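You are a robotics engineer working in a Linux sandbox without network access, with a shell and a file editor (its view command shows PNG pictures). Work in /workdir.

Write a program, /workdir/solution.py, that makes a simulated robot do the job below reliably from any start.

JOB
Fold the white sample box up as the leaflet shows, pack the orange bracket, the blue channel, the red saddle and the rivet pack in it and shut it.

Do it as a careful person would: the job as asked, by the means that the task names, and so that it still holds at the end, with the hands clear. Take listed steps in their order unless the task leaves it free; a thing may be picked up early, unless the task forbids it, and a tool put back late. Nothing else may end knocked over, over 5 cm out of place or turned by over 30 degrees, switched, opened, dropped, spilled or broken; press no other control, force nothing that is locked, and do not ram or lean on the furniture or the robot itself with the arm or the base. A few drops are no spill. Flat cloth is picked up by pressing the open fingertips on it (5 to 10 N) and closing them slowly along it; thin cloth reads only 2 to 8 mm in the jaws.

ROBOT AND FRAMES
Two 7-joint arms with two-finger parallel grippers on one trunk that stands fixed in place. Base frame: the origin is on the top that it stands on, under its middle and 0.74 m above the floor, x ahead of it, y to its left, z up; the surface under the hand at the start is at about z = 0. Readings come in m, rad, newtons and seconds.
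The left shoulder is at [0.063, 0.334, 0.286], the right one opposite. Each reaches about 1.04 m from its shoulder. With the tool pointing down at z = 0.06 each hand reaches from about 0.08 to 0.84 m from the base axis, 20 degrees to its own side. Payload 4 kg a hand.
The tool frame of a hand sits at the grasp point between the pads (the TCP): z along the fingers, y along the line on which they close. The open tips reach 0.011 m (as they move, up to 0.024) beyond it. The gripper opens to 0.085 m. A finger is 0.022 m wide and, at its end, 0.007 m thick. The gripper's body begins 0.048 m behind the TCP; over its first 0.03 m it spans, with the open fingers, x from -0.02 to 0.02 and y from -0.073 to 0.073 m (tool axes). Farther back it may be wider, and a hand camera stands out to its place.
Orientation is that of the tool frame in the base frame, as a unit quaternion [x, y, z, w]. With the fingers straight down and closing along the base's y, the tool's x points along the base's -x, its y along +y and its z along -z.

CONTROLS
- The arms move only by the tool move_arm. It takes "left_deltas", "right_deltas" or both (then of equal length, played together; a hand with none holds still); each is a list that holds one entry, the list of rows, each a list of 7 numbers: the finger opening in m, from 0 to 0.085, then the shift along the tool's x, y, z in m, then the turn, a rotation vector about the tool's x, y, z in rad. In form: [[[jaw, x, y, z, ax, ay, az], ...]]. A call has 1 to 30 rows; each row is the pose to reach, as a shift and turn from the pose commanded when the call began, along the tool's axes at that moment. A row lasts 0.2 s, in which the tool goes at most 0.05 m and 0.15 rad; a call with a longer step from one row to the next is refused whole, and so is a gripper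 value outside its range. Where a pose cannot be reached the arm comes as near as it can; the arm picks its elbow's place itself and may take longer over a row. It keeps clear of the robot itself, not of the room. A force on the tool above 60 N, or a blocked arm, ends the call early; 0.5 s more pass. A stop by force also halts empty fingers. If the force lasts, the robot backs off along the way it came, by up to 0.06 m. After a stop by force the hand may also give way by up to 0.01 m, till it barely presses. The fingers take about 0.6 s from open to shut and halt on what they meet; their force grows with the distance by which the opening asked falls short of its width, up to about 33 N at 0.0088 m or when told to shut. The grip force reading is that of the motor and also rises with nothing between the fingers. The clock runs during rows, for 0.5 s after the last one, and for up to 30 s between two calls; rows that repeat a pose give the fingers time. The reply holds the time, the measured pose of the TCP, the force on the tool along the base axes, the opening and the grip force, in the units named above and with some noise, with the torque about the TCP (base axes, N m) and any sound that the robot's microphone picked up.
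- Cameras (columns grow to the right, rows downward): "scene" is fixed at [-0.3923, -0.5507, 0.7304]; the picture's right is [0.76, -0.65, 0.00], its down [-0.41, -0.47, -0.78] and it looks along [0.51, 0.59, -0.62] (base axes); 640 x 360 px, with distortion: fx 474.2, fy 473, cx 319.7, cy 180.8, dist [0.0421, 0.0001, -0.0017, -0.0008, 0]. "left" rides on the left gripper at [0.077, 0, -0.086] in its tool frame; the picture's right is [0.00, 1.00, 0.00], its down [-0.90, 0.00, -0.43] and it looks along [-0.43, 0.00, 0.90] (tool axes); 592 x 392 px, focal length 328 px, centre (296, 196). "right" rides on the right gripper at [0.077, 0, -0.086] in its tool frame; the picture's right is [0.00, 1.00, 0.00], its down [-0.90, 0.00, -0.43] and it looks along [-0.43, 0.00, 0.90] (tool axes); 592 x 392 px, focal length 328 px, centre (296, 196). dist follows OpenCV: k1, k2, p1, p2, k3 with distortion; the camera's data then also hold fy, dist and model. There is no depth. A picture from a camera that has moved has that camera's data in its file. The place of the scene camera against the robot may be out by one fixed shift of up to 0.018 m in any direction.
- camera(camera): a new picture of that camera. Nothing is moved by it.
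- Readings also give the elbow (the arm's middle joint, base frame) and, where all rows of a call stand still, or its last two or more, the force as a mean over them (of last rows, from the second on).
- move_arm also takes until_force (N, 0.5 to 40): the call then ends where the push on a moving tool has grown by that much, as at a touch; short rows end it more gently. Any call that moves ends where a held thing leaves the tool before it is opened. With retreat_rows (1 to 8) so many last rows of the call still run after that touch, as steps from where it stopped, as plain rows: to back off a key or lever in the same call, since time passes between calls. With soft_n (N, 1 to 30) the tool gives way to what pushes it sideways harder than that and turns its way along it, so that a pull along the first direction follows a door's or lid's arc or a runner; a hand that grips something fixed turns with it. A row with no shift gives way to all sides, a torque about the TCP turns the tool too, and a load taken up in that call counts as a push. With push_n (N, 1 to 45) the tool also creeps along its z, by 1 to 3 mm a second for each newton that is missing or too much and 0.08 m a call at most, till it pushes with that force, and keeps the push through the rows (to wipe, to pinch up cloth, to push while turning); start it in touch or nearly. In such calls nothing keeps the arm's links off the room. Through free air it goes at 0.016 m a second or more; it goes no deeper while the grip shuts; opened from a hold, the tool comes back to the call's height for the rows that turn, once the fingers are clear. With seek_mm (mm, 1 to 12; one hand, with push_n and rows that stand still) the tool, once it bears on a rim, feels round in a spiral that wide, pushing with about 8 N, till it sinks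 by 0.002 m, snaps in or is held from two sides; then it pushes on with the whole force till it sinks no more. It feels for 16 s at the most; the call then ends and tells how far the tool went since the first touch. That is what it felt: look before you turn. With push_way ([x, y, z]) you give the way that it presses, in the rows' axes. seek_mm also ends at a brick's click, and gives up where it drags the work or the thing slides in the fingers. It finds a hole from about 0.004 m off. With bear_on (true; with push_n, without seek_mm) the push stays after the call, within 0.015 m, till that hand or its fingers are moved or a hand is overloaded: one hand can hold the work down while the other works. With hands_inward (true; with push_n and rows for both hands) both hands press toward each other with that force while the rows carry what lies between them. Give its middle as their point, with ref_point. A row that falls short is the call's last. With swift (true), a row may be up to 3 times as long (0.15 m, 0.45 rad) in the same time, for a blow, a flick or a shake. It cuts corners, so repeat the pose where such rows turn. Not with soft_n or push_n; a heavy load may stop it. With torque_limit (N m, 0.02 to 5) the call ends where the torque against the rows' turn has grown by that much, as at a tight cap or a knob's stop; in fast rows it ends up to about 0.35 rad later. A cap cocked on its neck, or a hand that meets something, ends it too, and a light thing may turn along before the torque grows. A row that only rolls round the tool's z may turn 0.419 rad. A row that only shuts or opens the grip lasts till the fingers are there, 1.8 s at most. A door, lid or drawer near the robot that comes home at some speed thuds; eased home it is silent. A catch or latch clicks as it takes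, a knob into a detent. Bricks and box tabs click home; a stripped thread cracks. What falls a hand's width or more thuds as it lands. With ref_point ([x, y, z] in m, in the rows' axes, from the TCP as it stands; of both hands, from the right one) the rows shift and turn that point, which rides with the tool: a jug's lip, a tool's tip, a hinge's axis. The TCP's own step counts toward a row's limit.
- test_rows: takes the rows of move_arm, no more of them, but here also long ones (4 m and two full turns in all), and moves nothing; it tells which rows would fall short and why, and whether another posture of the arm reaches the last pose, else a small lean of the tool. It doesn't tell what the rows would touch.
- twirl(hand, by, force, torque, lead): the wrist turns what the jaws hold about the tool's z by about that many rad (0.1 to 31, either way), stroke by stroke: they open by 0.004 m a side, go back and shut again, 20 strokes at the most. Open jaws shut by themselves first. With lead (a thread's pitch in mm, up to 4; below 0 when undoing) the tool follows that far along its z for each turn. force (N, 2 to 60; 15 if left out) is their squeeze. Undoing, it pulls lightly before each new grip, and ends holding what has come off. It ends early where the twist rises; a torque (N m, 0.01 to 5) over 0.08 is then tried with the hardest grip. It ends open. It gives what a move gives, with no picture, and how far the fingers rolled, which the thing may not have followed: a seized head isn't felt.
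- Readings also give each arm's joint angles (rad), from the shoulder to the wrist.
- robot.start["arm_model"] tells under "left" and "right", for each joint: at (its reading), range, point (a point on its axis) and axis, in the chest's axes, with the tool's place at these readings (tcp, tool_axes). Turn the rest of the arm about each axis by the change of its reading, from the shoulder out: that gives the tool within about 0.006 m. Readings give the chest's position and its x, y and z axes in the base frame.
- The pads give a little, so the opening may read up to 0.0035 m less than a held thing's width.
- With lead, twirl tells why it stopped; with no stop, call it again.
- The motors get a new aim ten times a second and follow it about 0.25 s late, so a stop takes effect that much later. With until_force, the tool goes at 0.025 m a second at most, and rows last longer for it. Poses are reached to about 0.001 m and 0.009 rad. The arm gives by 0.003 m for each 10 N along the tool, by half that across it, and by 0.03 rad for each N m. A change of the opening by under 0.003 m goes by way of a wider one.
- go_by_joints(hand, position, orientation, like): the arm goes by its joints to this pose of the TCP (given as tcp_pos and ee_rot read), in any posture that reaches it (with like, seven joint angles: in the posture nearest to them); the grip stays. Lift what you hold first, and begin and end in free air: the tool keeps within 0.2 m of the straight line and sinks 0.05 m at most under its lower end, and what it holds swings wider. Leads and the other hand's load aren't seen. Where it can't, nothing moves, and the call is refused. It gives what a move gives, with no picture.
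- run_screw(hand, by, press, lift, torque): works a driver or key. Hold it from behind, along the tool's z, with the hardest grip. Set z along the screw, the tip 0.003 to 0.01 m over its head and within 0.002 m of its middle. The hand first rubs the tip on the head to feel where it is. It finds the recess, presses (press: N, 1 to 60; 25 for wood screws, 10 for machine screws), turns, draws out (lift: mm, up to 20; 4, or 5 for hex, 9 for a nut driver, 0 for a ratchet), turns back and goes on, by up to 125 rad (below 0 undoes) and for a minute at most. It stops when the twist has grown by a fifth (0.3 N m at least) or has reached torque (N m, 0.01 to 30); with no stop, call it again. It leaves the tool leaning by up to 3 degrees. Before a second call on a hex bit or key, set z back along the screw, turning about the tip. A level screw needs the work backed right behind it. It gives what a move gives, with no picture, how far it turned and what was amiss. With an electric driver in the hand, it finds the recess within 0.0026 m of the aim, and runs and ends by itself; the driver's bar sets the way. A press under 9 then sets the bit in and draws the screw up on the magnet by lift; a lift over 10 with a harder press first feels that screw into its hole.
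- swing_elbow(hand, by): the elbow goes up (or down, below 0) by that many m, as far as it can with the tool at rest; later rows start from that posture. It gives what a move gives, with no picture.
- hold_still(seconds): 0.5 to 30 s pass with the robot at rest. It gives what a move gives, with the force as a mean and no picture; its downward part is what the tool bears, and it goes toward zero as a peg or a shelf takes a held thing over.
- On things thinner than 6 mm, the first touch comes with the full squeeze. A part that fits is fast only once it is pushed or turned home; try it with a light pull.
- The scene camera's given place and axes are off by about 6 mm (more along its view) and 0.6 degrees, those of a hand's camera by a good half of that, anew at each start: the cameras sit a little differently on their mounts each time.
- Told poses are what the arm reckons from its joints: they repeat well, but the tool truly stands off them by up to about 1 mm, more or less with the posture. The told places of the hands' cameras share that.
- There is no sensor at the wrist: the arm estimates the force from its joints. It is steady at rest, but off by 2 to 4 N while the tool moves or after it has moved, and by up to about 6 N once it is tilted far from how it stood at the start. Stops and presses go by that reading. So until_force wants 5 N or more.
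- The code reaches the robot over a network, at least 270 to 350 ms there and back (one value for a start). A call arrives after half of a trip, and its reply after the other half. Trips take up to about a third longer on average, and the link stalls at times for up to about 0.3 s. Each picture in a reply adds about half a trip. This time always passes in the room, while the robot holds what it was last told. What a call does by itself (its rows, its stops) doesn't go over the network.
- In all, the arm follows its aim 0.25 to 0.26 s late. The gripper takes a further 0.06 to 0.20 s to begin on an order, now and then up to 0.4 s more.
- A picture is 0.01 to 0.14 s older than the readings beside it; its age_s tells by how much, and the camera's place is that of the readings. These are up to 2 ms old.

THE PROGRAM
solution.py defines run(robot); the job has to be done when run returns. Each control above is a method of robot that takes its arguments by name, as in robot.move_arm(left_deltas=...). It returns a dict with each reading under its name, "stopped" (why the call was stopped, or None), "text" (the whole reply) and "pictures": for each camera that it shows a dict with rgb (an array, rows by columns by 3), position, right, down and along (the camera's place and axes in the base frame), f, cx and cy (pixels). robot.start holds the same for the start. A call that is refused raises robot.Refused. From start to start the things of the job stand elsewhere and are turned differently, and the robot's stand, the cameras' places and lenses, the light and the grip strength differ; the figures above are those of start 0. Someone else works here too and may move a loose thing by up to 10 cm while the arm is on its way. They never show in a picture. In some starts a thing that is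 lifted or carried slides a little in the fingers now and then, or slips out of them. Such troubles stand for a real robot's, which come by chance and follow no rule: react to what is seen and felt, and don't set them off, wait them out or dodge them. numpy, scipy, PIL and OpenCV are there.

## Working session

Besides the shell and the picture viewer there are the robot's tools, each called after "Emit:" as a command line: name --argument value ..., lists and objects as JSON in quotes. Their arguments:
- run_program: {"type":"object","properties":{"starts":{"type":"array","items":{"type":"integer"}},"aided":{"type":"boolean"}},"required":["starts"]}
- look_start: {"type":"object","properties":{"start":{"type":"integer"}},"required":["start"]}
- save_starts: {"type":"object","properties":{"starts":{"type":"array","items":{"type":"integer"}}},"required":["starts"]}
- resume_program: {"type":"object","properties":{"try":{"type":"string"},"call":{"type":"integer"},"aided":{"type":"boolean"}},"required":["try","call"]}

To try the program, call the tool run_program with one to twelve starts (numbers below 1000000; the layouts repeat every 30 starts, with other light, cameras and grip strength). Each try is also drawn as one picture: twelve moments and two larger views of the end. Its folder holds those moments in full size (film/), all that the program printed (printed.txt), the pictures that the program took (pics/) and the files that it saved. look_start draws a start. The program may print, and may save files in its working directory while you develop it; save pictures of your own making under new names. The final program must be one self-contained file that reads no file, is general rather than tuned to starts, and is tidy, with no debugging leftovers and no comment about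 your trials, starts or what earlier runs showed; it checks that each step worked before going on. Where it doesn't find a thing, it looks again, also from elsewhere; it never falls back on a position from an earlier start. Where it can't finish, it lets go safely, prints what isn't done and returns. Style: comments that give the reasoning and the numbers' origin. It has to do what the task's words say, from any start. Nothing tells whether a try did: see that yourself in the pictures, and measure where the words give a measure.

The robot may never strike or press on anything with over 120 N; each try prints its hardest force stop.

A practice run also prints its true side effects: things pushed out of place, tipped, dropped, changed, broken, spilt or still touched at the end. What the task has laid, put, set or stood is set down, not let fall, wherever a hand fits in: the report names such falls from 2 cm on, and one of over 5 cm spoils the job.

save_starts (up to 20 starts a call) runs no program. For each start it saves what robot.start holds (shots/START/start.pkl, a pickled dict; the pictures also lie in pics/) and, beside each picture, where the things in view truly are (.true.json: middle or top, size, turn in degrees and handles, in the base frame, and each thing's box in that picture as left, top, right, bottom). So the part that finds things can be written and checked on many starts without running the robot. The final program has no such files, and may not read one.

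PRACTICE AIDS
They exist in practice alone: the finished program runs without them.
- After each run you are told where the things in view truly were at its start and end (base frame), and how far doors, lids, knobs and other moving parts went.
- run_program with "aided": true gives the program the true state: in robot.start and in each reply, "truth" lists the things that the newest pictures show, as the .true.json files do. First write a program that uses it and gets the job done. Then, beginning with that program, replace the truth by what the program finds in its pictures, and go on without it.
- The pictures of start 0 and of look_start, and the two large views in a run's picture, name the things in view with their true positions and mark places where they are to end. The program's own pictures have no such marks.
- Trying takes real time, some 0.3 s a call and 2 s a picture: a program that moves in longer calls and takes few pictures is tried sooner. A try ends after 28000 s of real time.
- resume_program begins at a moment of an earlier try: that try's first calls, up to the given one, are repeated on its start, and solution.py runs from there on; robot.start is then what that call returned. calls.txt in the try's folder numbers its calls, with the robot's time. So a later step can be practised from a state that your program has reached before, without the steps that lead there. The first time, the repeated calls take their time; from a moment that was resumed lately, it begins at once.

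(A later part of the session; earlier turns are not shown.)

```bash
cd /workdir; cat dev/src/45_sight.py dev/src/47_parts.py
```

```text
# ---------------------------------------------------------------- seeing

CELL = 0.004                                # m; the table is mapped in such squares
MAP_FROM, MAP_SIZE = np.array([-0.3, -0.7]), (250, 350)
MAP = np.dstack([*(np.mgrid[:MAP_SIZE[0], :MAP_SIZE[1]] * CELL + MAP_FROM[:, None, None]), np.zeros(MAP_SIZE)])
BROWN = np.array([0.42, 0.326, 0.254])      # the table's shares of red, green and blue where the card is grey
FAINT = 0.17                                # contrast; white on brown gives about 0.7, a crease's shadow 0.1


def cell_of(points):
    """The map's index of places, as a pair of arrays."""
    index = np.rint((np.asarray(points)[..., :2] - MAP_FROM) / CELL).astype(int)
    return tuple(np.moveaxis(np.clip(index, 0, np.subtract(MAP_SIZE, 1)), -1, 0))


def nudge(six):
    return pose(six[:3], Rotation.from_rotvec(six[3:]).as_matrix())


def hues(rgb):
    """A picture's hues in degrees, its saturations, and where it has the table's colour."""
    hue, colour, _ = cv2.split(cv2.cvtColor(cv2.GaussianBlur(rgb, (0, 0), 0.8), cv2.COLOR_RGB2HSV))
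    return wrap(hue - 100) + 100, colour, (colour > 0.22) & (colour < 0.62) & (np.abs(hue - 26) < 14)


class View:
    """A hand camera's picture, with the robot itself masked out."""

    def __init__(self, hand, picture, mounts, tool, jaw, balls):
        self.hand, self.mounts = hand, mounts
        self.told = pose(picture["position"], np.transpose([picture[k] for k in ("right", "down", "along")]))
        self.focal, self.middle = picture["f"], np.array([picture["cx"], picture["cy"]]) - 0.5
        # Each camera has its own colour cast, warm on average; the table's known brown takes it out.
        rgb = np.float32(picture["rgb"] / np.array([1.04, 1, 0.93]))
        browns = rgb[hues(rgb)[2]]
        if len(browns) > 5000:
            rgb *= BROWN / np.median(browns / np.maximum(browns.sum(1, keepdims=True), 1), 0)
        hue, self.colour, table = hues(rgb)
        self.hue, self.table = hue, np.float32(table)
        # Both the table and the card's cut edges are brown, so blue, and blue over red, set the
        # white faces off from them; the logarithm makes that contrast the same in light and shade.
        red, _, blue = cv2.split(cv2.GaussianBlur(rgb, (0, 0), 0.6))
        self.white = 0.7 * np.log((blue + 10) * (blue + 3) / (red + 3))
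        self.clear = np.ones(hue.shape, np.float32)
        self.clear[290:] = 0        # the gripper's links fill the rows below
        for side in (1, -1):
            pad = itertools.product((-0.013, 0.0125), side * (jaw / 2 + np.array([-0.003, 0.016])),
                                    (-0.02, tip_length(jaw) + 0.001))
            cv2.fillConvexPoly(self.clear, cv2.convexHull(np.int32(self.pixels(apply(tool, list(pad))))), 0)
        rays = unit(np.dstack([*(np.mgrid[:hue.shape[0], :hue.shape[1]][::-1] - self.middle[:, None, None]),
                               np.full(hue.shape, self.focal)])) @ self.told[:3, :3].T
        for ball in balls:
            line = ball[:3] - self.told[:3, 3]
            self.clear[rays @ line > np.sqrt(max(line @ line - (ball[3] + 0.008) ** 2, 0))] = 0

    @property
    def camera(self):
        return self.told @ nudge(self.mounts[self.hand])

    def pixels(self, points):
        camera = self.camera
        local = (points - camera[:3, 3]) @ camera[:3, :3]
        return self.middle + self.focal * local[..., :2] / np.maximum(local[..., 2:], 0.001)

    def place(self, pixel, height):
        """The point at a height that a pixel shows."""
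        camera = self.camera
        ray = camera[:3, :3] @ [*(pixel - self.middle), self.focal]
        return camera[:3, 3] + ray * (height - camera[2, 3]) / ray[2]


def sample(image, pixels):
    return map_coordinates(image, np.moveaxis(pixels, -1, 0)[::-1], order=1)


def table_map(views, height=0.0):
    """The plane at a height, from above: 1 where table shows there, -1 where it does not, 0 unseen."""
    total, count = 0, 0
    for view in views:
        pixels = view.pixels(MAP + UP * height)
        seen = sample(view.clear, pixels)
        total, count = total + seen * (2 * sample(view.table, pixels) - 1), count + seen
    return total / np.maximum(count, 1)


def search_box(views, box):
    """Rough places of the box, one for each half turn: table just outside its edges, none just inside."""
    *edges, cut = box.at(np.eye(4)).edges()
    points, outward, normals = (a[cut][::2] for a in edges)
    step = 0.007 * unit((outward - normals) * [1, 1, 0] + 1e-6)
    levels = np.rint(points[:, 2] / 0.02).astype(int)
    maps = {k: np.pad(table_map(views, k * 0.02), 70) for k in set(levels)}
    found = []
    for degrees in range(0, 360, 3):
        score = np.zeros(MAP_SIZE)
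        for sign in (1, -1):
            shifts = np.rint(apply(turn(UP, degrees), points + sign * step) / CELL).astype(int) + 70
            for level, (i, j, _) in zip(levels, shifts):
                score += sign * maps[level][i:i + MAP_SIZE[0], j:j + MAP_SIZE[1]]
        found.append((score.max(), *(MAP_FROM + CELL * np.array(np.unravel_index(score.argmax(), MAP_SIZE))), degrees))
    best = max(found)
    rival = max(f for f in found if abs(wrap(f[3] - best[3])) > 90)
    return [box.at(on_table(*f[1:])) for f in (best, rival)]


Rims = collections.namedtuple("Rims", "index face pixels across length bright")


def bright(face, normal):
    """An outer face that is not turned up gets its light from the table, and may look just as brown."""
    return (face > 0) | (normal[..., 2] > 0.4)


def rims(view, box, names=PANELS):
    """Where a view should show white card next to brown.

    A cut edge has a rim on each face. If the edge is turned toward the camera, the rim on the face
    in view counts, and the other one too where card lies behind it. If it is turned away, only
    the first one does, and like a crease only against the table. Gives the edge points' indices,
    their faces (1 inner, -1 outer) and, in the picture, their places, the directions from white
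    to brown and the lengths of edge that they stand for.
    """
    box = box.at(box.frame_for(view.hand))
    points, outward, normals, cut = (np.concatenate([a, a]) for a in box.edges(names))
    index, face = np.arange(len(points)) % (len(points) // 2), np.repeat([1, -1], len(points) // 2)
    normals = normals * face[:, None]
    points = points + normals * HALF * MM
    eye = view.camera[:3, 3]
    toward = unit(eye - points)
    face_shown, edge_shown = (normals * toward).sum(1), (outward * toward).sum(1)
    brown = unit(outward * face_shown[:, None] - normals * edge_shown[:, None])
    hidden, backed = box.sight(eye, points - brown * 2 * MM)
    covered, on_card = box.sight(eye, points + brown * 3 * MM)
    pixels = view.pixels(points)
    valid = np.where(cut & (edge_shown > 0.45), backed, (face_shown > 0.3) & ~on_card & ~covered)
    valid &= ~hidden & (sample(view.clear, pixels) > 0.99)
    along = view.pixels(points + np.cross(normals, outward) * 5 * MM) - pixels + 1e-9
    across = unit(along)[:, ::-1] * [1, -1]
    across *= np.sign(((view.pixels(points + brown * MM) - pixels) * across).sum(1))[:, None]
    return Rims(*(a[valid] for a in (index, face, pixels, across, np.hypot(*along.T), bright(face, normals) | (face_shown < 0))))


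def contrast(view, rim, offsets):
    """The fall from white to brown at offsets across rims, averaged a little along them."""
    across = rim.across[:, None]
    places = rim.pixels[:, None] + offsets[:, None] * across
    places = places + np.array([-2, 0, 2])[:, None, None, None] * (across[..., ::-1] * [1, -1])
    clear = (sample(view.clear, places - across) * sample(view.clear, places + across)).min(0) > 0.99
    return (sample(view.white, places - across) - sample(view.white, places + across)).mean(0) * clear


def match_rims(view, box, reach, names):
    """Like rims, but moved to the edges that the picture shows within reach of them."""
    rim, offsets = rims(view, box, names), np.arange(-reach, reach + 0.1, 0.25)
    falls = contrast(view, rim, offsets)
    off = offsets[(falls * (1 - 0.3 * np.abs(offsets) / reach)).argmax(1)]
    return Rims(*(a[falls.max(1) > FAINT] for a in rim._replace(pixels=rim.pixels + off[:, None] * rim.across)))


def rim_falls(views, box, names=PANELS):
    """The contrast at each rim that the views should show clearly, or do show, and its length in pixels."""
    falls, lengths, sure = np.hstack([(contrast(view, rim, np.linspace(-1.5, 1.5, 4)).max(1), rim.length, rim.bright)
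                                      for view in views for rim in [rims(view, box, names)]])
    return np.array([falls, lengths])[:, (sure > 0) | (falls > FAINT)]


def fit_box(views, box, creases=(), calibrate=False, names=PANELS):
    """Fits the box's place and the given creases to the pictures, and the cameras' mounts if asked.

    Gives the box and the share of its rims that the pictures show where they should be.
    """
    def build(x):
        if calibrate:
            views[0].mounts.update(zip(HANDS, x[-12:].reshape(2, 6) * MM))
        return Box(box.frame @ on_table(x[0] * MM, x[1] * MM, x[2]), box.angles, MM * np.append(x[3:5], 0)).folded(
            {name: box.angles[name] + change for name, change in zip(creases, x[5:])})

    def misses(x):
        trial = build(x)
        points, _, normals, _ = trial.edges(names)
        off = np.concatenate([
            ((view.pixels(points[i] + normals[i] * face[:, None] * HALF * MM + SIDE[view.hand] * trial.split)
              - pixels) * across).sum(1) for view, (i, face, pixels, across, *_) in zip(views, matches)])
        # A miss counts as no more than a third of the reach, so that a wrongly matched rim does not pull.
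        return np.concatenate([off / np.hypot(1, 3 * off / reach), x / spread])

    # What the pictures leave open stays as it was: mm and degrees, then mm and mrad of the mounts.
    spread = np.array([20, 20, 10, 0.3, 0.3] + [4] * len(creases) + [8, 8, 8, 15, 15, 15] * 2 * calibrate)
    x = np.zeros(len(spread))
    for reach in (10, 5, 3):
        matches = [match_rims(view, build(x), reach, names) for view in views]
        x = least_squares(misses, x, max_nfev=12).x
    falls, _ = rim_falls(views, build(x), names)
    return build(x), (falls > FAINT).sum() / max(len(falls), 40)


def support(views, box, names=PANELS):
    """How well the pictures bear a box out: by the rims of the named panels, and by what its card covers.

    A pixel of rim counts 1, or -1 where it is missing; ten pixels of table under the card also count -1.
    """
    falls, lengths = rim_falls(views, box, names)
    total = np.clip(falls / FAINT - 1, -1, 1) @ lengths
    for view in views:
        shown = np.zeros((2, *view.clear.shape), np.uint8)      # shaded and bright faces
        for name, place in box.places.items():
            corners = apply(place, np.insert(PANELS[name].corners, 2, HALF * MM, 1))
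            face = np.sign((view.told[:3, 3] - corners[0]) @ place[:3, 2])
            cv2.fillConvexPoly(shown[int(bright(face, face * place[:3, 2]))], np.int32(view.pixels(corners)), 1)
        total += np.sum(view.clear * np.where(view.table, -0.1 * (shown[1] > shown[0]), 0.03 * shown.max(0)))
    return total


def fit_folding(views, box, foldings):
    """Fits a box whose creases are near one of the foldings (sets of angles); gives what fit_box gives."""
    moving = []
    for name, panel in PANELS.items():
        if name in foldings[0] or panel.parent in moving:
            moving.append(name)
    if "base" not in moving:
        box, share = fit_box(views, box, names=[name for name in PANELS if name not in moving])
    if not moving:
        return box, share
    trials = sorted(map(box.folded, foldings), key=lambda trial: -support(views, trial, moving))
    creases = [name for name in foldings[0] if name != "wall top"]      # too narrow for its angle to show
    return max((fit_box(views, trial, creases) for trial in trials[:2 + len(trials) // 100]),
               key=lambda fit: support(views, fit[0]))


# ---------------------------------------------------------------- the parts and the table

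def block(x, y, z):
    return list(itertools.product(x, y, z))


class Part:
    """A part in its own frame: origin on the table under its middle, x along its length."""

    def __init__(self, hues, corners, grips, slot):
        self.hues = hues                        # the range of its median hue, in degrees
        self.corners = MM * np.array(corners)   # their convex hull is its outline
        self.grips = grips                      # best first: closing direction (degrees), middle (y), width (mm)
        self.slot = slot * MM                   # its place across the box
        far = np.abs(self.corners).max(0) - 0.005
        self.balls = np.array([[*p, 0.005] for p in block(
            np.linspace(-far[0], far[0], 7), np.linspace(-far[1], far[1], 4), (0.008, far[2]))])


# In the order of packing: the channel is best taken by its long sides, so it goes in while
# there is room beside it. The slots leave 10 mm between the parts, and keep red and orange apart.
PARTS = {
    "blue channel": Part((205, 240), block((-30, 30), (-15, 15), (0, 24)),
                         [(90, 0, 30), (0, 9, 60), (0, -9, 60)], -23),
    "orange bracket": Part((5.5, 21), block((-25, 25), (-16, 16), (0, 2.5)) + block((-25, 25), (13.5, 16), (28,)),
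                           [(0, 8, 50), (90, 14.7, 2.5)], 62),
    "rivet pack": Part((36, 56), block((-27.5, 27.5), (-17, 17), (0, 24)), [(0, 0, 55), (90, 0, 34)], 19),
    "red saddle": Part((-8, 5.5), block((-28, 28), (-15, 15), (0, 2.5)) + block((-13.5, 13.5), (-15, 15), (24,)),
                       [(0, 0, 27), (90, 0, 30)], -63)}

COMPASS = np.transpose([cosd(np.arange(24) * 15), sind(np.arange(24) * 15)])


def blobs(view, part):
    """The patches of a part's colour and size: each one's rough place, and its extent all round.

    An extent does not count where the robot or the picture's border may have cut it short.
    """
    low, high = part.hues
    # The table has a hue of 26 and a saturation of up to 0.52; the parts have 0.55 under a sheen.
    vivid = view.colour > np.interp(np.abs(view.hue - 26), (8, 20, 60), (0.58, 0.47, 0.4))
    mask = vivid & (view.hue > low - 6) & (view.hue < high + 6)
    count, labels, stats, middles = cv2.connectedComponentsWithStats(
        cv2.morphologyEx(np.uint8(mask), cv2.MORPH_OPEN, np.ones((3, 3))))
    for k in range(1, count):
        place = view.place(middles[k], 0.012)
        scale = (place - view.camera[:3, 3]) @ view.camera[:3, 2] / view.focal
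        if stats[k, cv2.CC_STAT_AREA] > 80 and 0.018 < scale * np.sqrt(stats[k, cv2.CC_STAT_AREA]) < 0.07 \
                and low < np.median(view.hue[labels == k]) <= high:
            pixels = np.argwhere(labels == k)[:, ::-1]
            ends = pixels[(pixels @ COMPASS.T).argmax(0)]
            yield view, place, (ends * COMPASS).sum(1) + 0.7, sample(view.clear, ends[:, None] + 3 * COMPASS).min(1) > 0.9


def find_part(views, name, box):
    """The frame at which a part's outline agrees with the pictures, or None."""
    part = PARTS[name]
    patches = [patch for view in views for patch in blobs(view, part)]
    groups = [[p for p in patches if np.linalg.norm(p[1] - patch[1]) < 0.03] for patch in patches]
    groups = [(sum(p[3].sum() for p in group), group) for group in groups]
    for _, group in sorted((g for g in groups if g[0] >= 20), key=lambda g: -g[0]):
        floor = CARD * MM * PANELS["base"].covers(apply(np.linalg.inv(box.frame), [group[0][1]]))[0]

        def misses(x):
            corners = apply(raised(on_table(x[0] * MM, x[1] * MM, x[2]), floor), part.corners)
            return np.concatenate([((view.pixels(corners) @ COMPASS.T).max(0) - extent)[counts]
                                   for view, _, extent, counts in group])

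        fit = min((least_squares(misses, [*group[0][1][:2] / MM, degrees], loss="soft_l1", max_nfev=20)
                   for degrees in range(20, 360, 60)), key=lambda fit: fit.cost)
        if np.median(np.abs(fit.fun)) < 4:
            return raised(on_table(fit.x[0] * MM, fit.x[1] * MM, fit.x[2]), floor)
    return None


def distances(mask):
    """For each cell of the map, how far it is to the nearest marked one."""
    return cv2.distanceTransform(np.uint8(~mask), cv2.DIST_L2, 5) * CELL


class Ground:
    """Where the table is bare, and what stands on it besides the things of the job."""

    def __init__(self, views, box, parts):
        table = table_map(views)
        flat = apply(np.linalg.inv(box.frame), MAP.reshape(-1, 3))
        ours = distances(on_blank(flat).reshape(MAP_SIZE)) < 0.01
        for frame in parts:
            ours |= np.linalg.norm(MAP - frame[:3, 3], axis=2) < 0.05
        top = np.zeros(MAP_SIZE, np.uint8)
        seen = cv2.erode(np.uint8(table > 0.5), np.ones((7, 7)))
        cv2.fillConvexPoly(top, cv2.convexHull(np.argwhere(seen)[:, ::-1]), 1)
        strange = cv2.morphologyEx(np.uint8((table < -0.9) & ~ours) * top, cv2.MORPH_OPEN, np.ones((5, 5))) > 0
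        self.free = distances(strange)
        self.bare = distances(cv2.medianBlur(np.uint8((table < 0.2) & ~ours | (top == 0)), 5) > 0)
        # Anything strange is taken to be shaped like the leaflet, a board that leans away from the
        # robot at 54 degrees and is 0.27 m high. It may also stand unseen behind the mast: one
        # huge ball keeps the arms in front of that slope.
        balls = [[-0.06 - 5 * sind(54), 0, -5 * cosd(54), 5]]
        for column, marks in zip(MAP.transpose(1, 0, 2)[::7], (strange & (MAP[..., 0] > 0)).T[::7]):
            for x, y, _ in column[marks][:50:7]:
                balls.append([x, y, min((x - column[marks][0, 0]) * 1.38, 0.27) - 0.025, 0.02])
        self.balls = np.array(balls)
```

```bash
cd /workdir; cat dev/src/50_strokes.py
```

```text
# ---------------------------------------------------------------- strokes
# A stroke is a list of (tool pose, jaw, pace). Those below are given in a crease's frame: origin
# on the table under the crease, x outward over the flat panel, z up; lengths are in mm.
# Open fingers curl at a push on their backs, so the card is pushed with the shut fingers' narrow
# side. A crease springs back to about 0.55 of the angle that it was held at, so a panel that is
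# to stand by itself is folded to some 150 degrees, held for 3 s and let back slowly.

EDGE_AXES = [hand_axes(way, (0, lean)) for lean in (0, 12, -12) for way in (0, 180)]
DWELL = 15      # rows


def tip(x, y, z, axes, pace=2 * SLOW):
    return tip_at(MM * np.array([x, y, z]), axes), 0, pace


def face(x, y, z, axes, pace=2 * SLOW):
    """The shut fingers with their inward side at x and their lowest corner at z."""
    tool = tip(x, y, z, axes)[0]
    tool[0, 3] += MM * x - apply(tool, finger_corners()[::2])[:, 0].min()
    return tool, 0, pace


def corner(x, z, axes, side, pace=2 * SLOW):
    """The shut fingers with the inward (side -1) or outward (1) edge of their tips at x and z."""
    edge = axes @ [0.011 * side * np.sign(axes[0, 0]), 0, tip_length(0)]
    return pose(MM * np.array([x, 0, z]) - edge, axes), 0, pace


def middle(x, y, z, axes, jaw=0):
    """The point midway between the fingertips at a place, with an opening in mm."""
    return pose(MM * np.array([x, y, z]) - axes[:, 2] * tip_length(jaw * MM), axes), jaw * MM, 2 * SLOW


def holding(x, ys=(0,), leans=(15, 25, 35), asides=(0, -40, 40, -80, 80)):
    """Ways to hold the card down behind a crease, leaning away from the other hand."""
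    return [[tip(x, y, CARD, hand_axes(way, (-lean * cosd(aside), lean * sind(aside))))]
            for lean in leans for y in ys for aside in asides for way in (180, 110, 250)]


def fold_up(axes, length, over):
    """Folds a panel that already stands off the table to an angle, and lets it come back."""
    def on_back(angle, radius):
        return face(radius * cosd(angle) + HALF * sind(angle), 0, HALF + radius * sind(angle) - HALF * cosd(angle), axes)

    # Up to square the fingers' side bears on the panel's edge, which is 0.28 of its length above their tips.
    stroke = [face(length + 5, 0, 0.5, axes, EASY)] + [
        face(length * cosd(a) + HALF * sind(a) - np.interp(a, (25, 60), (3, 0.6)), 0, length * (sind(a) - 0.28), axes)
        for a in np.linspace(17, min(over, 92), 12)]
    if over <= 92:
        return stroke + [face(length, 0, 0.6 * length, axes)]
    stroke += [on_back(a, length - 6.5) for a in np.linspace(92, 125, 5)]
    stroke += [tip(length * cosd(over) + 3, 0, length * sind(over), axes)] * DWELL
    return stroke + [on_back(a, length - 8.5) for a in np.linspace(over - 8, 65, 12)]


def fold_ear(way, lean, end, start, over):
    """Sweeps an ear of a standing side round and lets it back; end is the sign of its crease's y.

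    The fingers push low down, where the base keeps the side from giving way. As the ear still
    levers the side out a little, they finish with a push on the side.
    """
    def behind(angle, side):
        ear = turn((0, -1, 0), side, UP * HALF * MM) @ turn((end, 0, 0), angle, MM * np.array([0, end * EAR_AT, HALF]))
        point, inward = apply(ear, MM * np.array([5.5, end * (EAR_AT + 36), 0])), ear[:3, 2]
        point[2] = max(point[2], 0.007)
        tool = tip_at(point, hand_axes(way + 15 * end, lean - 7 * inward[:2]))
        tool[:2, 3] -= inward[:2] * ((apply(tool, finger_corners()) - point) @ inward).max()
        return tool, 0, EASY

    stroke = [behind(a, np.interp(a, (70, 130), (82, 90))) for a in np.linspace(start, over, 19)]
    stroke += stroke[-1:] * DWELL + [behind(a, 90) for a in np.linspace(over, 65, 9)]
    axes = hand_axes(way, lean)
    return stroke + [face(12, end * 82, 25, axes, EASY), face(12, end * 40, 25, axes, EASY),
                     face(-0.5, end * 40, 25, axes, SLOW), face(12, end * 40, 25, axes, SLOW)]


def crimp(way, angle):
    """Breaks the front wall's upper creases, which a push on its edge would leave straight.

    The upright fingers shut on the slanting wall, just beyond those creases.
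    """
    lift = 38 * (sind(angle) - sind(47))
    rows = [(52, 80, 36, 0), (52, 40 + lift, 36, 0), (44, 38, 18, 0), (38, 35, 4, 0), (38, 35, 0, 0)]
    rows += [(40, 25, 0, -12)] * DWELL + [(33, 39, 0, 0), (33, 40, 10, 0), (33, 40, 20, 0), (33, 85, 30, 0)]
    return [middle(x, 0, z, hand_axes(way, (lean, 0)), jaw) for x, z, jaw, lean in rows]


# The path (x, z, lean) on which the flat of the fingertips leads the inner wall's edge over the
# ears. It runs some 5 mm inside of the edge's free path, so that friction keeps hold of it.
ROLL = np.array([(30, 59, 12), (15, 62, 8), (0, 63, 4), (-15, 60, 0), (-25, 52, 0), (-33, 40.5, 0), (-35, 30, 0),
                 (-33, 19, -4), (-25, 12, -8), (-18, 9, -10), (-14, 8, -10), (-24, 7, 0)])


def roll_in(way, aside, edge):
    """Rolls the inner wall in from where its edge (x, z) is, and stays in front of it."""
    x, z = edge
    if z > 35:
        ahead = ROLL[np.argmax(ROLL[:, 0] < max(x - 5, -34)):]
        lean = ahead[0, 2]
        path = [(x + 3, z + 20, lean), (x + 3, z + 4, lean), (x, z - 9, lean), *ahead]
    else:
        path = [(-50, 50, 0), (-50, 19, 0), *ROLL[-5:]]
    return [middle(x, 0, z, hand_axes(way, (lean, aside))) for x, z, lean in path]


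def tip_up(axes):
    """Lifts the tray by its front wall about the back crease, and lets it down to where it stays.

    The frame's x runs from that crease to the front wall, whose face is at 119.5; the 4 mm less
    make the friction that lifts it.
    """
    def at(angle, radius=115.5, pace=EASY):
        return face(radius * cosd(angle + 6), 0, HALF + radius * sind(angle + 6), axes, pace)
    return ([at(0, 128), at(0, pace=SLOW)] + [at(a) for a in np.linspace(0, 91, 16)] + [at(91)] * DWELL
            + [at(a) for a in np.linspace(90, 48, 9)] + [at(48, 135, 2 * SLOW)])


def on_lid(back, lid, along, flap=None):
    """A point (x, z) of the lid's outer face in the back crease's frame, or with flap, of the flap's edge."""
    point, way = np.array([WALL * cosd(back), HALF + WALL * sind(back)]), back + lid
    point += along * np.array([cosd(way), sind(way)])
    if flap is not None:
        way += flap
        point += FLAP * np.array([cosd(way), sind(way)])
    return point + HALF * np.array([sind(way), -cosd(way)])


def lid_finger(back, lid, way, aside, down=0.0, pace=EASY):
    """The fingers behind the lid. As it comes over they move toward its crease, where they also hold the box."""
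    slope = back + lid
    if slope < 90:
        x, z = on_lid(back, lid, LID) - (0, 10)
    else:
        x, z = on_lid(back, lid, np.interp(slope, (95, 110, 125), (95, 70, 45)))
    return corner(x, z - down, hand_axes(way, (np.interp(slope, (95, 110, 170, 180), (0, 6, 6, 0)), aside)), -1, pace)


def swing_lid(way, aside, back, lid):
    """Brings the open lid over the tray; the back wall takes most of the turn until it meets the ears."""
    turns = np.linspace(0, 143 - back - lid, 16)
    backs = np.minimum(back + 0.85 * turns, 90)
    stroke = [lid_finger(b, back + lid + t - b, way, aside) for b, t in zip(backs, turns)]
    return [(pose((0.02, 0, 0)) @ stroke[0][0], 0, 2 * EASY), *stroke]


def bend_flap(way, aside, flap):
    """Bends the flap under the half shut lid, and stays on the front wall as a chute for it.

    Its edge clears the inner wall, whose face is at x = -109.5, only when it is bent beyond 98 degrees.
    """
    def at(lid, angle, shift):
        x, z = on_lid(90, lid, LID, max(angle, flap)) + shift
        return corner(x, z, hand_axes(way, (-7, aside)), 1)
    return [at(60, 0, (-12, -24)), at(60, 0, (-12, -9)), at(61, 46, (0, -9)), at(63, 65, (1, -8)), at(64, 80, (3, -8)),
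            at(65, 92, (4, -8)), at(67, 100, (3, -8)), corner(-106, 43, hand_axes(way, (-10, aside)), 1, SLOW)]
```

```bash
cd /workdir; cat dev/src/55_bench.py
```

```text
# ---------------------------------------------------------------- the workplace

MIDDLE = pose((0.047, 0, 0))        # the flat blank fits in the smallest circle about this point
RADIUS = 0.11                       # m; the mean distance of its area from there
ABOVE = 0.09                        # m; fingertips at this height pass over walls and parts


def key_poses(tools, height):
    """Seven poses that stand for a piece of work, from above its start to above its end."""
    tools = [tools[k] for k in np.rint(np.linspace(0, len(tools) - 1, 5)).astype(int)]
    return np.array([hover(tools[0], height), *tools, hover(tools[-1], height)])


def push_spots():
    """Where a finger can move the flat blank: a point, and the outward directions of the edges there.

    A plain edge has one, a notch has two, and a spot on top of the card has none.
    """
    points, outward, _, cut = Box(np.eye(4)).edges()
    spots = [(point * [1, 1, 0], out[None]) for point, out in zip(points[cut][::4], outward[cut][::4])
             for ends in [point + 0.011 * np.outer((1, -1), np.cross(UP, out))]
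             if on_blank(ends - 0.003 * out).all() and not on_blank(ends + 0.016 * out).any()]
    for u, v, ways in ((102.9, 95.9, (0, 137)), (-105.7, 93.5, (95, 180)), (-120, 70, ()), (0, 70, ()), (150, 70, ())):
        spots += [(MM * np.array([u, v * s, 0]), np.reshape([(cosd(way), sind(way) * s, 0) for way in ways], (-1, 3)))
                  for s in (1, -1)]
    return spots


def against(frame, spot, axes, off):
    """The shut fingertips down at the table, a little off the edges of a spot."""
    point, outward = apply(frame, spot[0]), spot[1] @ frame[:3, :3].T
    tool = tip_at(point, axes)
    sole = apply(tool, block(np.linspace(-0.011, 0.011, 12), np.linspace(-0.0065, 0.0065, 7), [tip_length(0)]))
    return pose(np.linalg.pinv(outward) @ (off - ((sole[sole[:, 2] < CARD * MM] - point) @ outward.T).min(0))) @ tool


def push_miss(spots, motion):
    """By how much fingers at these spots fail to give the blank a motion, from 0 to 1.

    A flat thing slides along the force on it and turns with that force's moment, taken at the
    mean radius of its area. The friction at an edge is not trusted fully, and that on top of the
    card even less: it slips under a finger almost as readily as on the table.
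    """
    def miss(friction):
        pushes = [(point - MIDDLE[:3, 3], side * friction * np.cross(UP, out) - out) for point, outward in spots
                  for out in (outward if len(outward) else block((1, -1), (1, -1), [0])) for side in (1, -1)]
        return nnls(np.transpose([force + np.cross(arm, force) / RADIUS for arm, force in pushes]), motion)[1]
    return (miss(0.1) + 2 * miss(0.4)) / 3 + 0.2 * sum(not len(outward) for _, outward in spots)


class Bench:
    """Keeps track of where the box and the parts are, and moves them about."""

    def __init__(self, robot):
        self.rig = Rig(robot)
        self.box = Box(np.eye(4))
        self.parts = {}
        self.ground = None

    def travel(self, goals):
        self.rig.travel(goals, self.box.balls(LOW))

    # ------------------------------------------------------------ looking

    def look_from(self, place, lean=0):
        """A picture from each hand, with the left one at a place and the right one opposite."""
        self.travel({h: self.rig.goal(h, place, hand_axes(0, (lean, 0))) for h in HANDS})
        return [self.rig.look(h) for h in HANDS]

    def overview(self, spread):
        """Pictures of the whole workplace, from ahead and from straight above."""
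        return self.look_from((0.4, spread, 0.45), -28) + self.look_from((0.195 + spread / 2, spread, 0.42))

    def look_at(self, targets, ways, distance, hands=HANDS):
        """A picture of the first target within easy reach, with the camera facing one of the ways."""
        leans = [(0, 0), (12, 0), (0, 12), (0, -12), (12, 12), (12, -12)]
        runs = np.array([[viewpoint(target, hand_axes(way, lean), distance)]
                         for target in targets for lean in leans for way in ways])
        plan = self.rig.plan_one(runs, np.linspace(0, -0.5, len(runs)), hands)
        if plan.ease < 0.2:
            return []
        self.travel(plan.goals)
        return [self.rig.look(plan.hand)]

    def search(self, views):
        """The box wherever the pictures show it, and the share of its rims that they show."""
        return max((fit_box(views, box) for box in search_box(views, self.box)), key=lambda fit: fit[1])

    def survey(self):
        """Finds everything. The flat blank, seen from all sides, also tells how the cameras sit."""
        rig = self.rig
        rig.play({h: rig.path(h, [(hover(rig.aim[h], 0.32), 0, 2 * EASY)]) for h in HANDS})
        for spread in (0.15, 0.25, 0.12):
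            high = self.overview(spread)
            self.box = self.search(high)[0]
            self.map_ground(high)
            views, targets = list(high), apply(self.box.frame, [(0.047, 0, 0), (-0.02, 0, 0), (0.12, 0, 0)])
            for hand, side in zip(HANDS, (1, -1)):
                for way, distance in ((50, 0.24), (-40, 0.22), (-110, 0.34), (-170, 0.24)):
                    views += self.look_at(targets, [side * way, side * (way + 25)], distance, [hand])
            self.box, share = fit_box(views, self.box, calibrate=True)
            if share > 0.85:
                self.map_ground(high)
                for name in PARTS:
                    self.see_part(name, views)
                return
        raise Trouble("the flat box was not found")

    def map_ground(self, views):
        parts = [find_part(views, name, self.box) for name in PARTS]
        self.ground = Ground(views, self.box, [frame for frame in parts if frame is not None])
        self.rig.room = self.ground.balls

    def see_part(self, name, views):
        """Finds a part in these pictures or else in new ones; tells whether these were enough."""
        for spread in (None, 0.15, 0.3, 0.42):
            frame = find_part(self.overview(spread) if spread else views, name, self.box)
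            if frame is not None:
                self.parts[name] = frame
                return not spread
        raise Trouble(f"the {name} was not found")

    def see_box(self, foldings=({},), from_above=False):
        """Measures the box anew; tells whether the hands could stay where they are for it.

        After work on creases, foldings lists the angles that they may have now. Several creases
        in a row are only told apart with the help of pictures from above.
        """
        views = [self.rig.look(h) for h in HANDS] + (self.look_from((0.27, 0.13, 0.24)) if from_above else [])
        for spread in (None, 0.15, 0.25):
            views = self.overview(spread) if spread else views
            box, share = fit_folding(views, self.box, foldings)
            if share < 0.75:      # it may have been moved, or the raised tray may have come down
                starts = [self.box.folded({"base": 0}), *search_box(views, self.box.folded(foldings[len(foldings) // 2]))]
                box, share = max([(box, share)] + [fit_folding(views, start, foldings) for start in starts],
                                 key=lambda fit: support(views, fit[0]))
            if share > (0.55 if spread else 0.66):
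                self.box = box
                return not spread
        raise Trouble("the box was not found")

    # ------------------------------------------------------------ moving the parts

    def obstacles(self, but=None):
        parts = [moved(frame, PARTS[name].balls) for name, frame in self.parts.items() if name != but]
        return np.vstack([self.box.balls(), *parts])

    def part_way(self, name, goal, height):
        """The frames through which a part is carried to a goal at a height, or None if the lid is in the way."""
        start, end = (raised(frame, height - frame[2, 3]) for frame in (self.parts[name], goal))
        for x in (max(start[0, 3], 0.13), end[0, 3]):      # first out from beside the mast, or round the lid
            bend = pose((x - start[0, 3], 0, 0)) @ start
            frames = [bend, *between(bend, end, 0.01, 0.1)]
            if gap(np.array([moved(frame, PARTS[name].balls) for frame in frames]), self.box.balls(0.03)).min() > 0.003:
                return np.array([self.parts[name], start, *key_poses(frames, 0)[1:-1], goal])
        return None

    def plan_part(self, name, goals, height):
        """How to carry a part to one of the goals at a height: the plan, its poses and the grip's width."""
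        around, options = self.obstacles(name), []
        ways = [way for goal in goals if (way := self.part_way(name, goal, height)) is not None]
        for grip, flip, lean in itertools.product(PARTS[name].grips, (-90, 90), range(-30, 31, 10)):
            direction, middle, width = grip
            liking = 0.15 * (grip == PARTS[name].grips[0]) - abs(lean) / 100
            # The tips stay 6 mm up, above card and flanges; the pads' middle is 9 mm higher.
            grasp = on_table(0, middle * MM, direction + flip) @ tip_at(
                np.array([-0.009 * sind(lean), 0, 0.006]), hand_axes(0, (lean, 0)), width * MM)
            hand = np.vstack([finger_balls((width + 9) * MM), HAND_BALLS[4:]])
            for rank, way in enumerate(ways):
                tools = way @ grasp
                room = min(gap(moved(tools[k], hand), around) for k in (0, -1))
                if room > 0:
                    options.append(([hover(tools[0], ABOVE), *tools, hover(tools[-1], ABOVE)], width * MM,
                                    liking + 50 * min(room, 0.006) - rank / 50))
        if not options:
            return None
        plan = self.rig.plan_one(np.array([o[0] for o in options]), np.array([o[2] for o in options]))
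        return (plan, *options[plan.work][:2]) if plan.ease > 0.05 else None

    def move_part(self, name, goals, height):
        """Tries once to carry a part to one of the goals; tells whether there was a way to.

        Afterwards its place is known again, whether it arrived, had been moved or slipped out.
        """
        rig, expected = self.rig, self.parts[name]
        choice = self.plan_part(name, goals, height)
        if not choice:
            return False
        plan, run, width = choice
        hand, wide = plan.hand, width + 0.012
        self.travel(plan.goals)
        rig.grip(hand, max(wide, 0.05))      # shut, the fingers would hide the part's near end
        if not self.see_part(name, [rig.look(hand)]):
            return True
        # All parts but the bracket look the same after half a turn, and nobody turns it that far.
        frame = min((self.parts[name] @ turn(UP, flip) for flip in (0, 180)), key=lambda f: apart(f, expected))
        if np.linalg.norm(frame[:3, 3] - expected[:3, 3]) > 0.008 or apart(frame, expected) > 0.025:
            return True
        grasp = frame @ np.linalg.inv(expected) @ run[1]
        with attempt():
            rig.move(hand, [(hover(grasp, ABOVE), wide, SLOW), (hover(grasp, 0.045), wide, EASY)])
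            if rig.move(hand, [(grasp, wide, 2 * SLOW)], until_force=8):
                raise Trouble(f"the fingers do not get round the {name}")
            rig.grip(hand, max(width - 0.012, 0))
            if not self.holds(hand, width):
                raise Trouble(f"the {name} is not properly between the fingers")
            rig.move(hand, [(raised(grasp, height - frame[2, 3]), rig.jaw[hand], EASY)]
                     + [(tool, rig.jaw[hand], 2 * EASY) for tool in run[3:-2]])
        if self.holds(hand, width):
            down = raised(rig.aim[hand], run[-2][2, 3] - 0.001 - rig.aim[hand][2, 3])
            rig.move(hand, [(down, rig.jaw[hand], SLOW)], until_force=7)
        rig.grip(hand, max(width, rig.width(hand)) + 0.008)
        rig.leave([hand], ABOVE)
        rig.grip(hand, max(wide, 0.05))
        self.see_part(name, [rig.look(hand)])
        return True

    def holds(self, hand, width):
        """The pads give, so the opening may read up to 3.5 mm less than what they hold."""
        return max(width - 0.005, 0.0003) < self.rig.width(hand) < width + 0.003

    def set_aside(self, name, taken, near, headings):
        """Tries to put a part on bare table near a place, away from the taken ground and the other parts."""
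        others = np.array([frame[:3, 3] for n, frame in self.parts.items() if n != name])
        free = (self.ground.bare > 0.04) & (taken > 0.06) & (np.abs(MAP - (0.27, 0, 0)) < (0.12, 0.45, 1)).all(2)
        spots = sorted((spot for spot in MAP[::8, ::8][free[::8, ::8]] if np.linalg.norm(others - spot, axis=1).min() > 0.08),
                       key=lambda spot: np.linalg.norm(spot - near))
        spots = spots[:2] + spots[2::len(spots) // 6 + 1]
        return self.move_part(name, [on_table(*spot[:2], degrees) for spot in spots for degrees in headings], 0.036)

    def swept(self, frames):
        """For each cell of the map, how far it is from the box in any of these frames."""
        mask = np.zeros(MAP_SIZE, bool)
        for frame in frames:
            mask[cell_of(self.box.at(frame).balls(0))] = True
        return distances(mask)

    def clear_way(self, frames):
        """Sets aside the parts that the box would sweep in these frames, the most awkward first."""
        swept = self.swept(frames)
        for _ in range(16):
            in_way = sorted((frame[0, 3], name, frame) for name, frame in self.parts.items()
                            if swept[cell_of(frame[:3, 3])] < 0.045 and not self.inside(name, 0.015))
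            if not in_way:
                return
            if not any(self.set_aside(name, swept, frame[:3, 3], heading(frame) + np.array([0, 70, -70]))
                       for _, name, frame in in_way):
                break
        raise Trouble("a part lies in the way of the box")

    def inside(self, name, slack=0.0):
        """Whether a part lies in the tray, clear of where the lid's flap and wings go."""
        corners = apply(np.linalg.inv(self.box.frame) @ self.parts[name], PARTS[name].corners)
        return self.box.angles["inner wall"] > 60 and (np.abs(corners[:, :2] - (0.003, 0)) - slack < (0.04, 0.085)).all()

    # ------------------------------------------------------------ moving the box

    def room_round(self, frame):
        """The distance from the box's lower edges to anything that stands on the table."""
        points = self.box.at(frame).edges()[0]
        return (self.ground.free[cell_of(points)] + points[:, 2] / 2).min()

    def route(self, goal):
        """Frames from the box's place to the goal that give way to what stands ahead or behind."""
        frames = between(self.box.frame @ MIDDLE, goal @ MIDDLE, 0.012, 0.1) @ np.linalg.inv(MIDDLE)
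        shifts = [pose((x * MM, 0, 0)) for x in sorted(range(-40, 41, 5), key=abs)]
        return [max(shifts @ frame, key=lambda f: min(self.room_round(f), 0.008)) for frame in frames[:-1]] + [goal]

    def approach(self, plan):
        """Takes the hands above their work; tells whether the box is still where the plan took it to be."""
        if plan.ease <= 0:
            raise Trouble("the hands cannot reach the box")
        planned = self.box.frame
        self.travel(plan.goals)
        stayed = self.see_box()
        if apart(planned, self.box.frame) > 0.008:
            return False
        if not stayed:
            self.travel(plan.goals)
        return True

    def plan_push(self, frames):
        """How to push the blank through frames: the plan, and for each hand the poses along its way."""
        step = np.linalg.inv(frames[0] @ MIDDLE) @ frames[-1] @ MIDDLE
        shift, spin = apply(turn(UP, -heading(step) / 2), step[:3, 3]), UP * np.radians(heading(step))
        spots = [(point, outward) for point, outward in push_spots()
                 if min(outward @ unit(shift + np.cross(spin, point - MIDDLE[:3, 3])), default=-1) < -0.3]
        axes = [hand_axes(way, lean) for lean in ((0, 0), (14, 0), (8, 14), (8, -14), (26, 0)) for way in (0, 90, -90)]
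        options, around = [], self.obstacles()
        for a, (k, spot) in itertools.product(axes, enumerate(spots)):
            ways = [against(frames[0], spot, a, 0.006)] + [against(frame, spot, a, MM) for frame in frames]
            if min(gap(moved(tool, HAND_BALLS), around) for tool in ways[::2]) > 0.008:
                options.append((k, ways))
        index, runs = [k for k, _ in options], np.array([key_poses(ways, ABOVE) for _, ways in options])
        liking = -3 * np.array([[push_miss((a, b), unit(shift + RADIUS * spin)) for a in spots] for b in spots])
        liking = liking[np.ix_(index, index)]
        plan = max(self.rig.plan_two(runs, runs, liking), self.rig.plan_one(runs, liking.diagonal() - 0.5),
                   key=lambda plan: plan.score)
        return plan, {hand: options[k][1] for hand, k in ((plan.hand, plan.work), (other(plan.hand), plan.help))
                      if k is not None}

    def push(self, route):
        """Pushes the flat blank along the first part of a route."""
        rig = self.rig
        for count in (8, 4):
            frames = [self.box.frame, *route[:count]]
            plan, ways = self.plan_push(frames)
            if plan.ease > 0.25 and plan.score > 0.1:
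                break
        if self.approach(plan):
            ways = {hand: self.box.frame_for(hand) @ np.linalg.inv(frames[0]) @ way for hand, way in ways.items()}
            with attempt():
                rig.play({hand: rig.path(hand, [(hover(way[0], 0.005), 0, 2 * EASY), (way[0], 0, SLOW)])
                          for hand, way in ways.items()})
                rig.play({hand: [(pose(place, a[:3, :3]), 0) for a, b in zip(way, way[1:])
                                 for place in np.linspace(a[:3, 3], b[:3, 3], 4)[1:]] for hand, way in ways.items()})
            rig.play({hand: rig.path(hand, [(hover(rig.aim[hand], ABOVE), 0, 2 * EASY)]) for hand in ways})
            self.box = self.box.at(frames[-1])
            self.see_box()

    def carry(self, route, sides):
        """Takes the box by one of its standing sides and leads it along the first part of a route."""
        rig, places, jaw = self.rig, self.box.at(np.eye(4)).places, 0.018
        grasps = [tip_at(apply(places[name] @ crease, MM * np.array([WALL, 0, HALF])) - 0.014 * UP,
                         crease[:3, :3] @ hand_axes(way, (0, lean)))
                  for lean in (0, 12, -12, 24, -24) for name in sides for crease in [PANELS[name].crease] for way in (90, -90)]
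        for count in (20, 8, 3):
            frames = [self.box.frame, *route[:count]]
            runs = np.array([key_poses(frames @ grasp, 0.12) for grasp in grasps])
            plan = rig.plan_one(runs, np.linspace(0, -0.2, len(runs)))
            if plan.ease > 0.25:
                break
        if self.approach(plan):
            hand, grasp = plan.hand, grasps[plan.work]
            with attempt():
                rig.grip(hand, jaw)
                rig.move(hand, [(self.box.frame @ grasp @ pose(-0.025 * UP), jaw, EASY), (self.box.frame @ grasp, jaw, 2 * SLOW)])
                rig.grip(hand, 0)
                rig.move(hand, [(frame @ grasp, 0, EASY) for frame in frames[1:]])
            frame = rig.aim[hand] @ np.linalg.inv(grasp)
            self.box = self.box.at(on_table(*frame[:2, 3], heading(frame)))
            rig.grip(hand, jaw)
            rig.leave([hand], 0.12)
            self.see_box()

    def shift(self, goal):
        """Brings the box to another place on the table."""
        for _ in range(20):
            if apart(self.box.frame, goal) < 0.012:
                return
            route = self.route(goal)
            self.clear_way(route)
            if standing := [name for name in SIDES.values() if self.box.angles[name] > 70]:
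                self.carry(route, standing)
            else:
                self.push(route)
        raise Trouble("the box does not follow the hands")

    def stations(self, home):
        """Places for the box, nearest to home first, with table under its base and nothing standing close."""
        frames = [pose((x, y, 0)) @ home @ turn(UP, degrees) for x in np.arange(-3, 4) * 0.02
                  for y in np.arange(-3, 4) * 0.04 for degrees in (0, 25, -25)]
        return sorted((f for f in frames if self.room_round(f) > 0.02 and self.ground.bare[cell_of(f[:3, 3])] > 0.075),
                      key=lambda f: apart(f, home))
```

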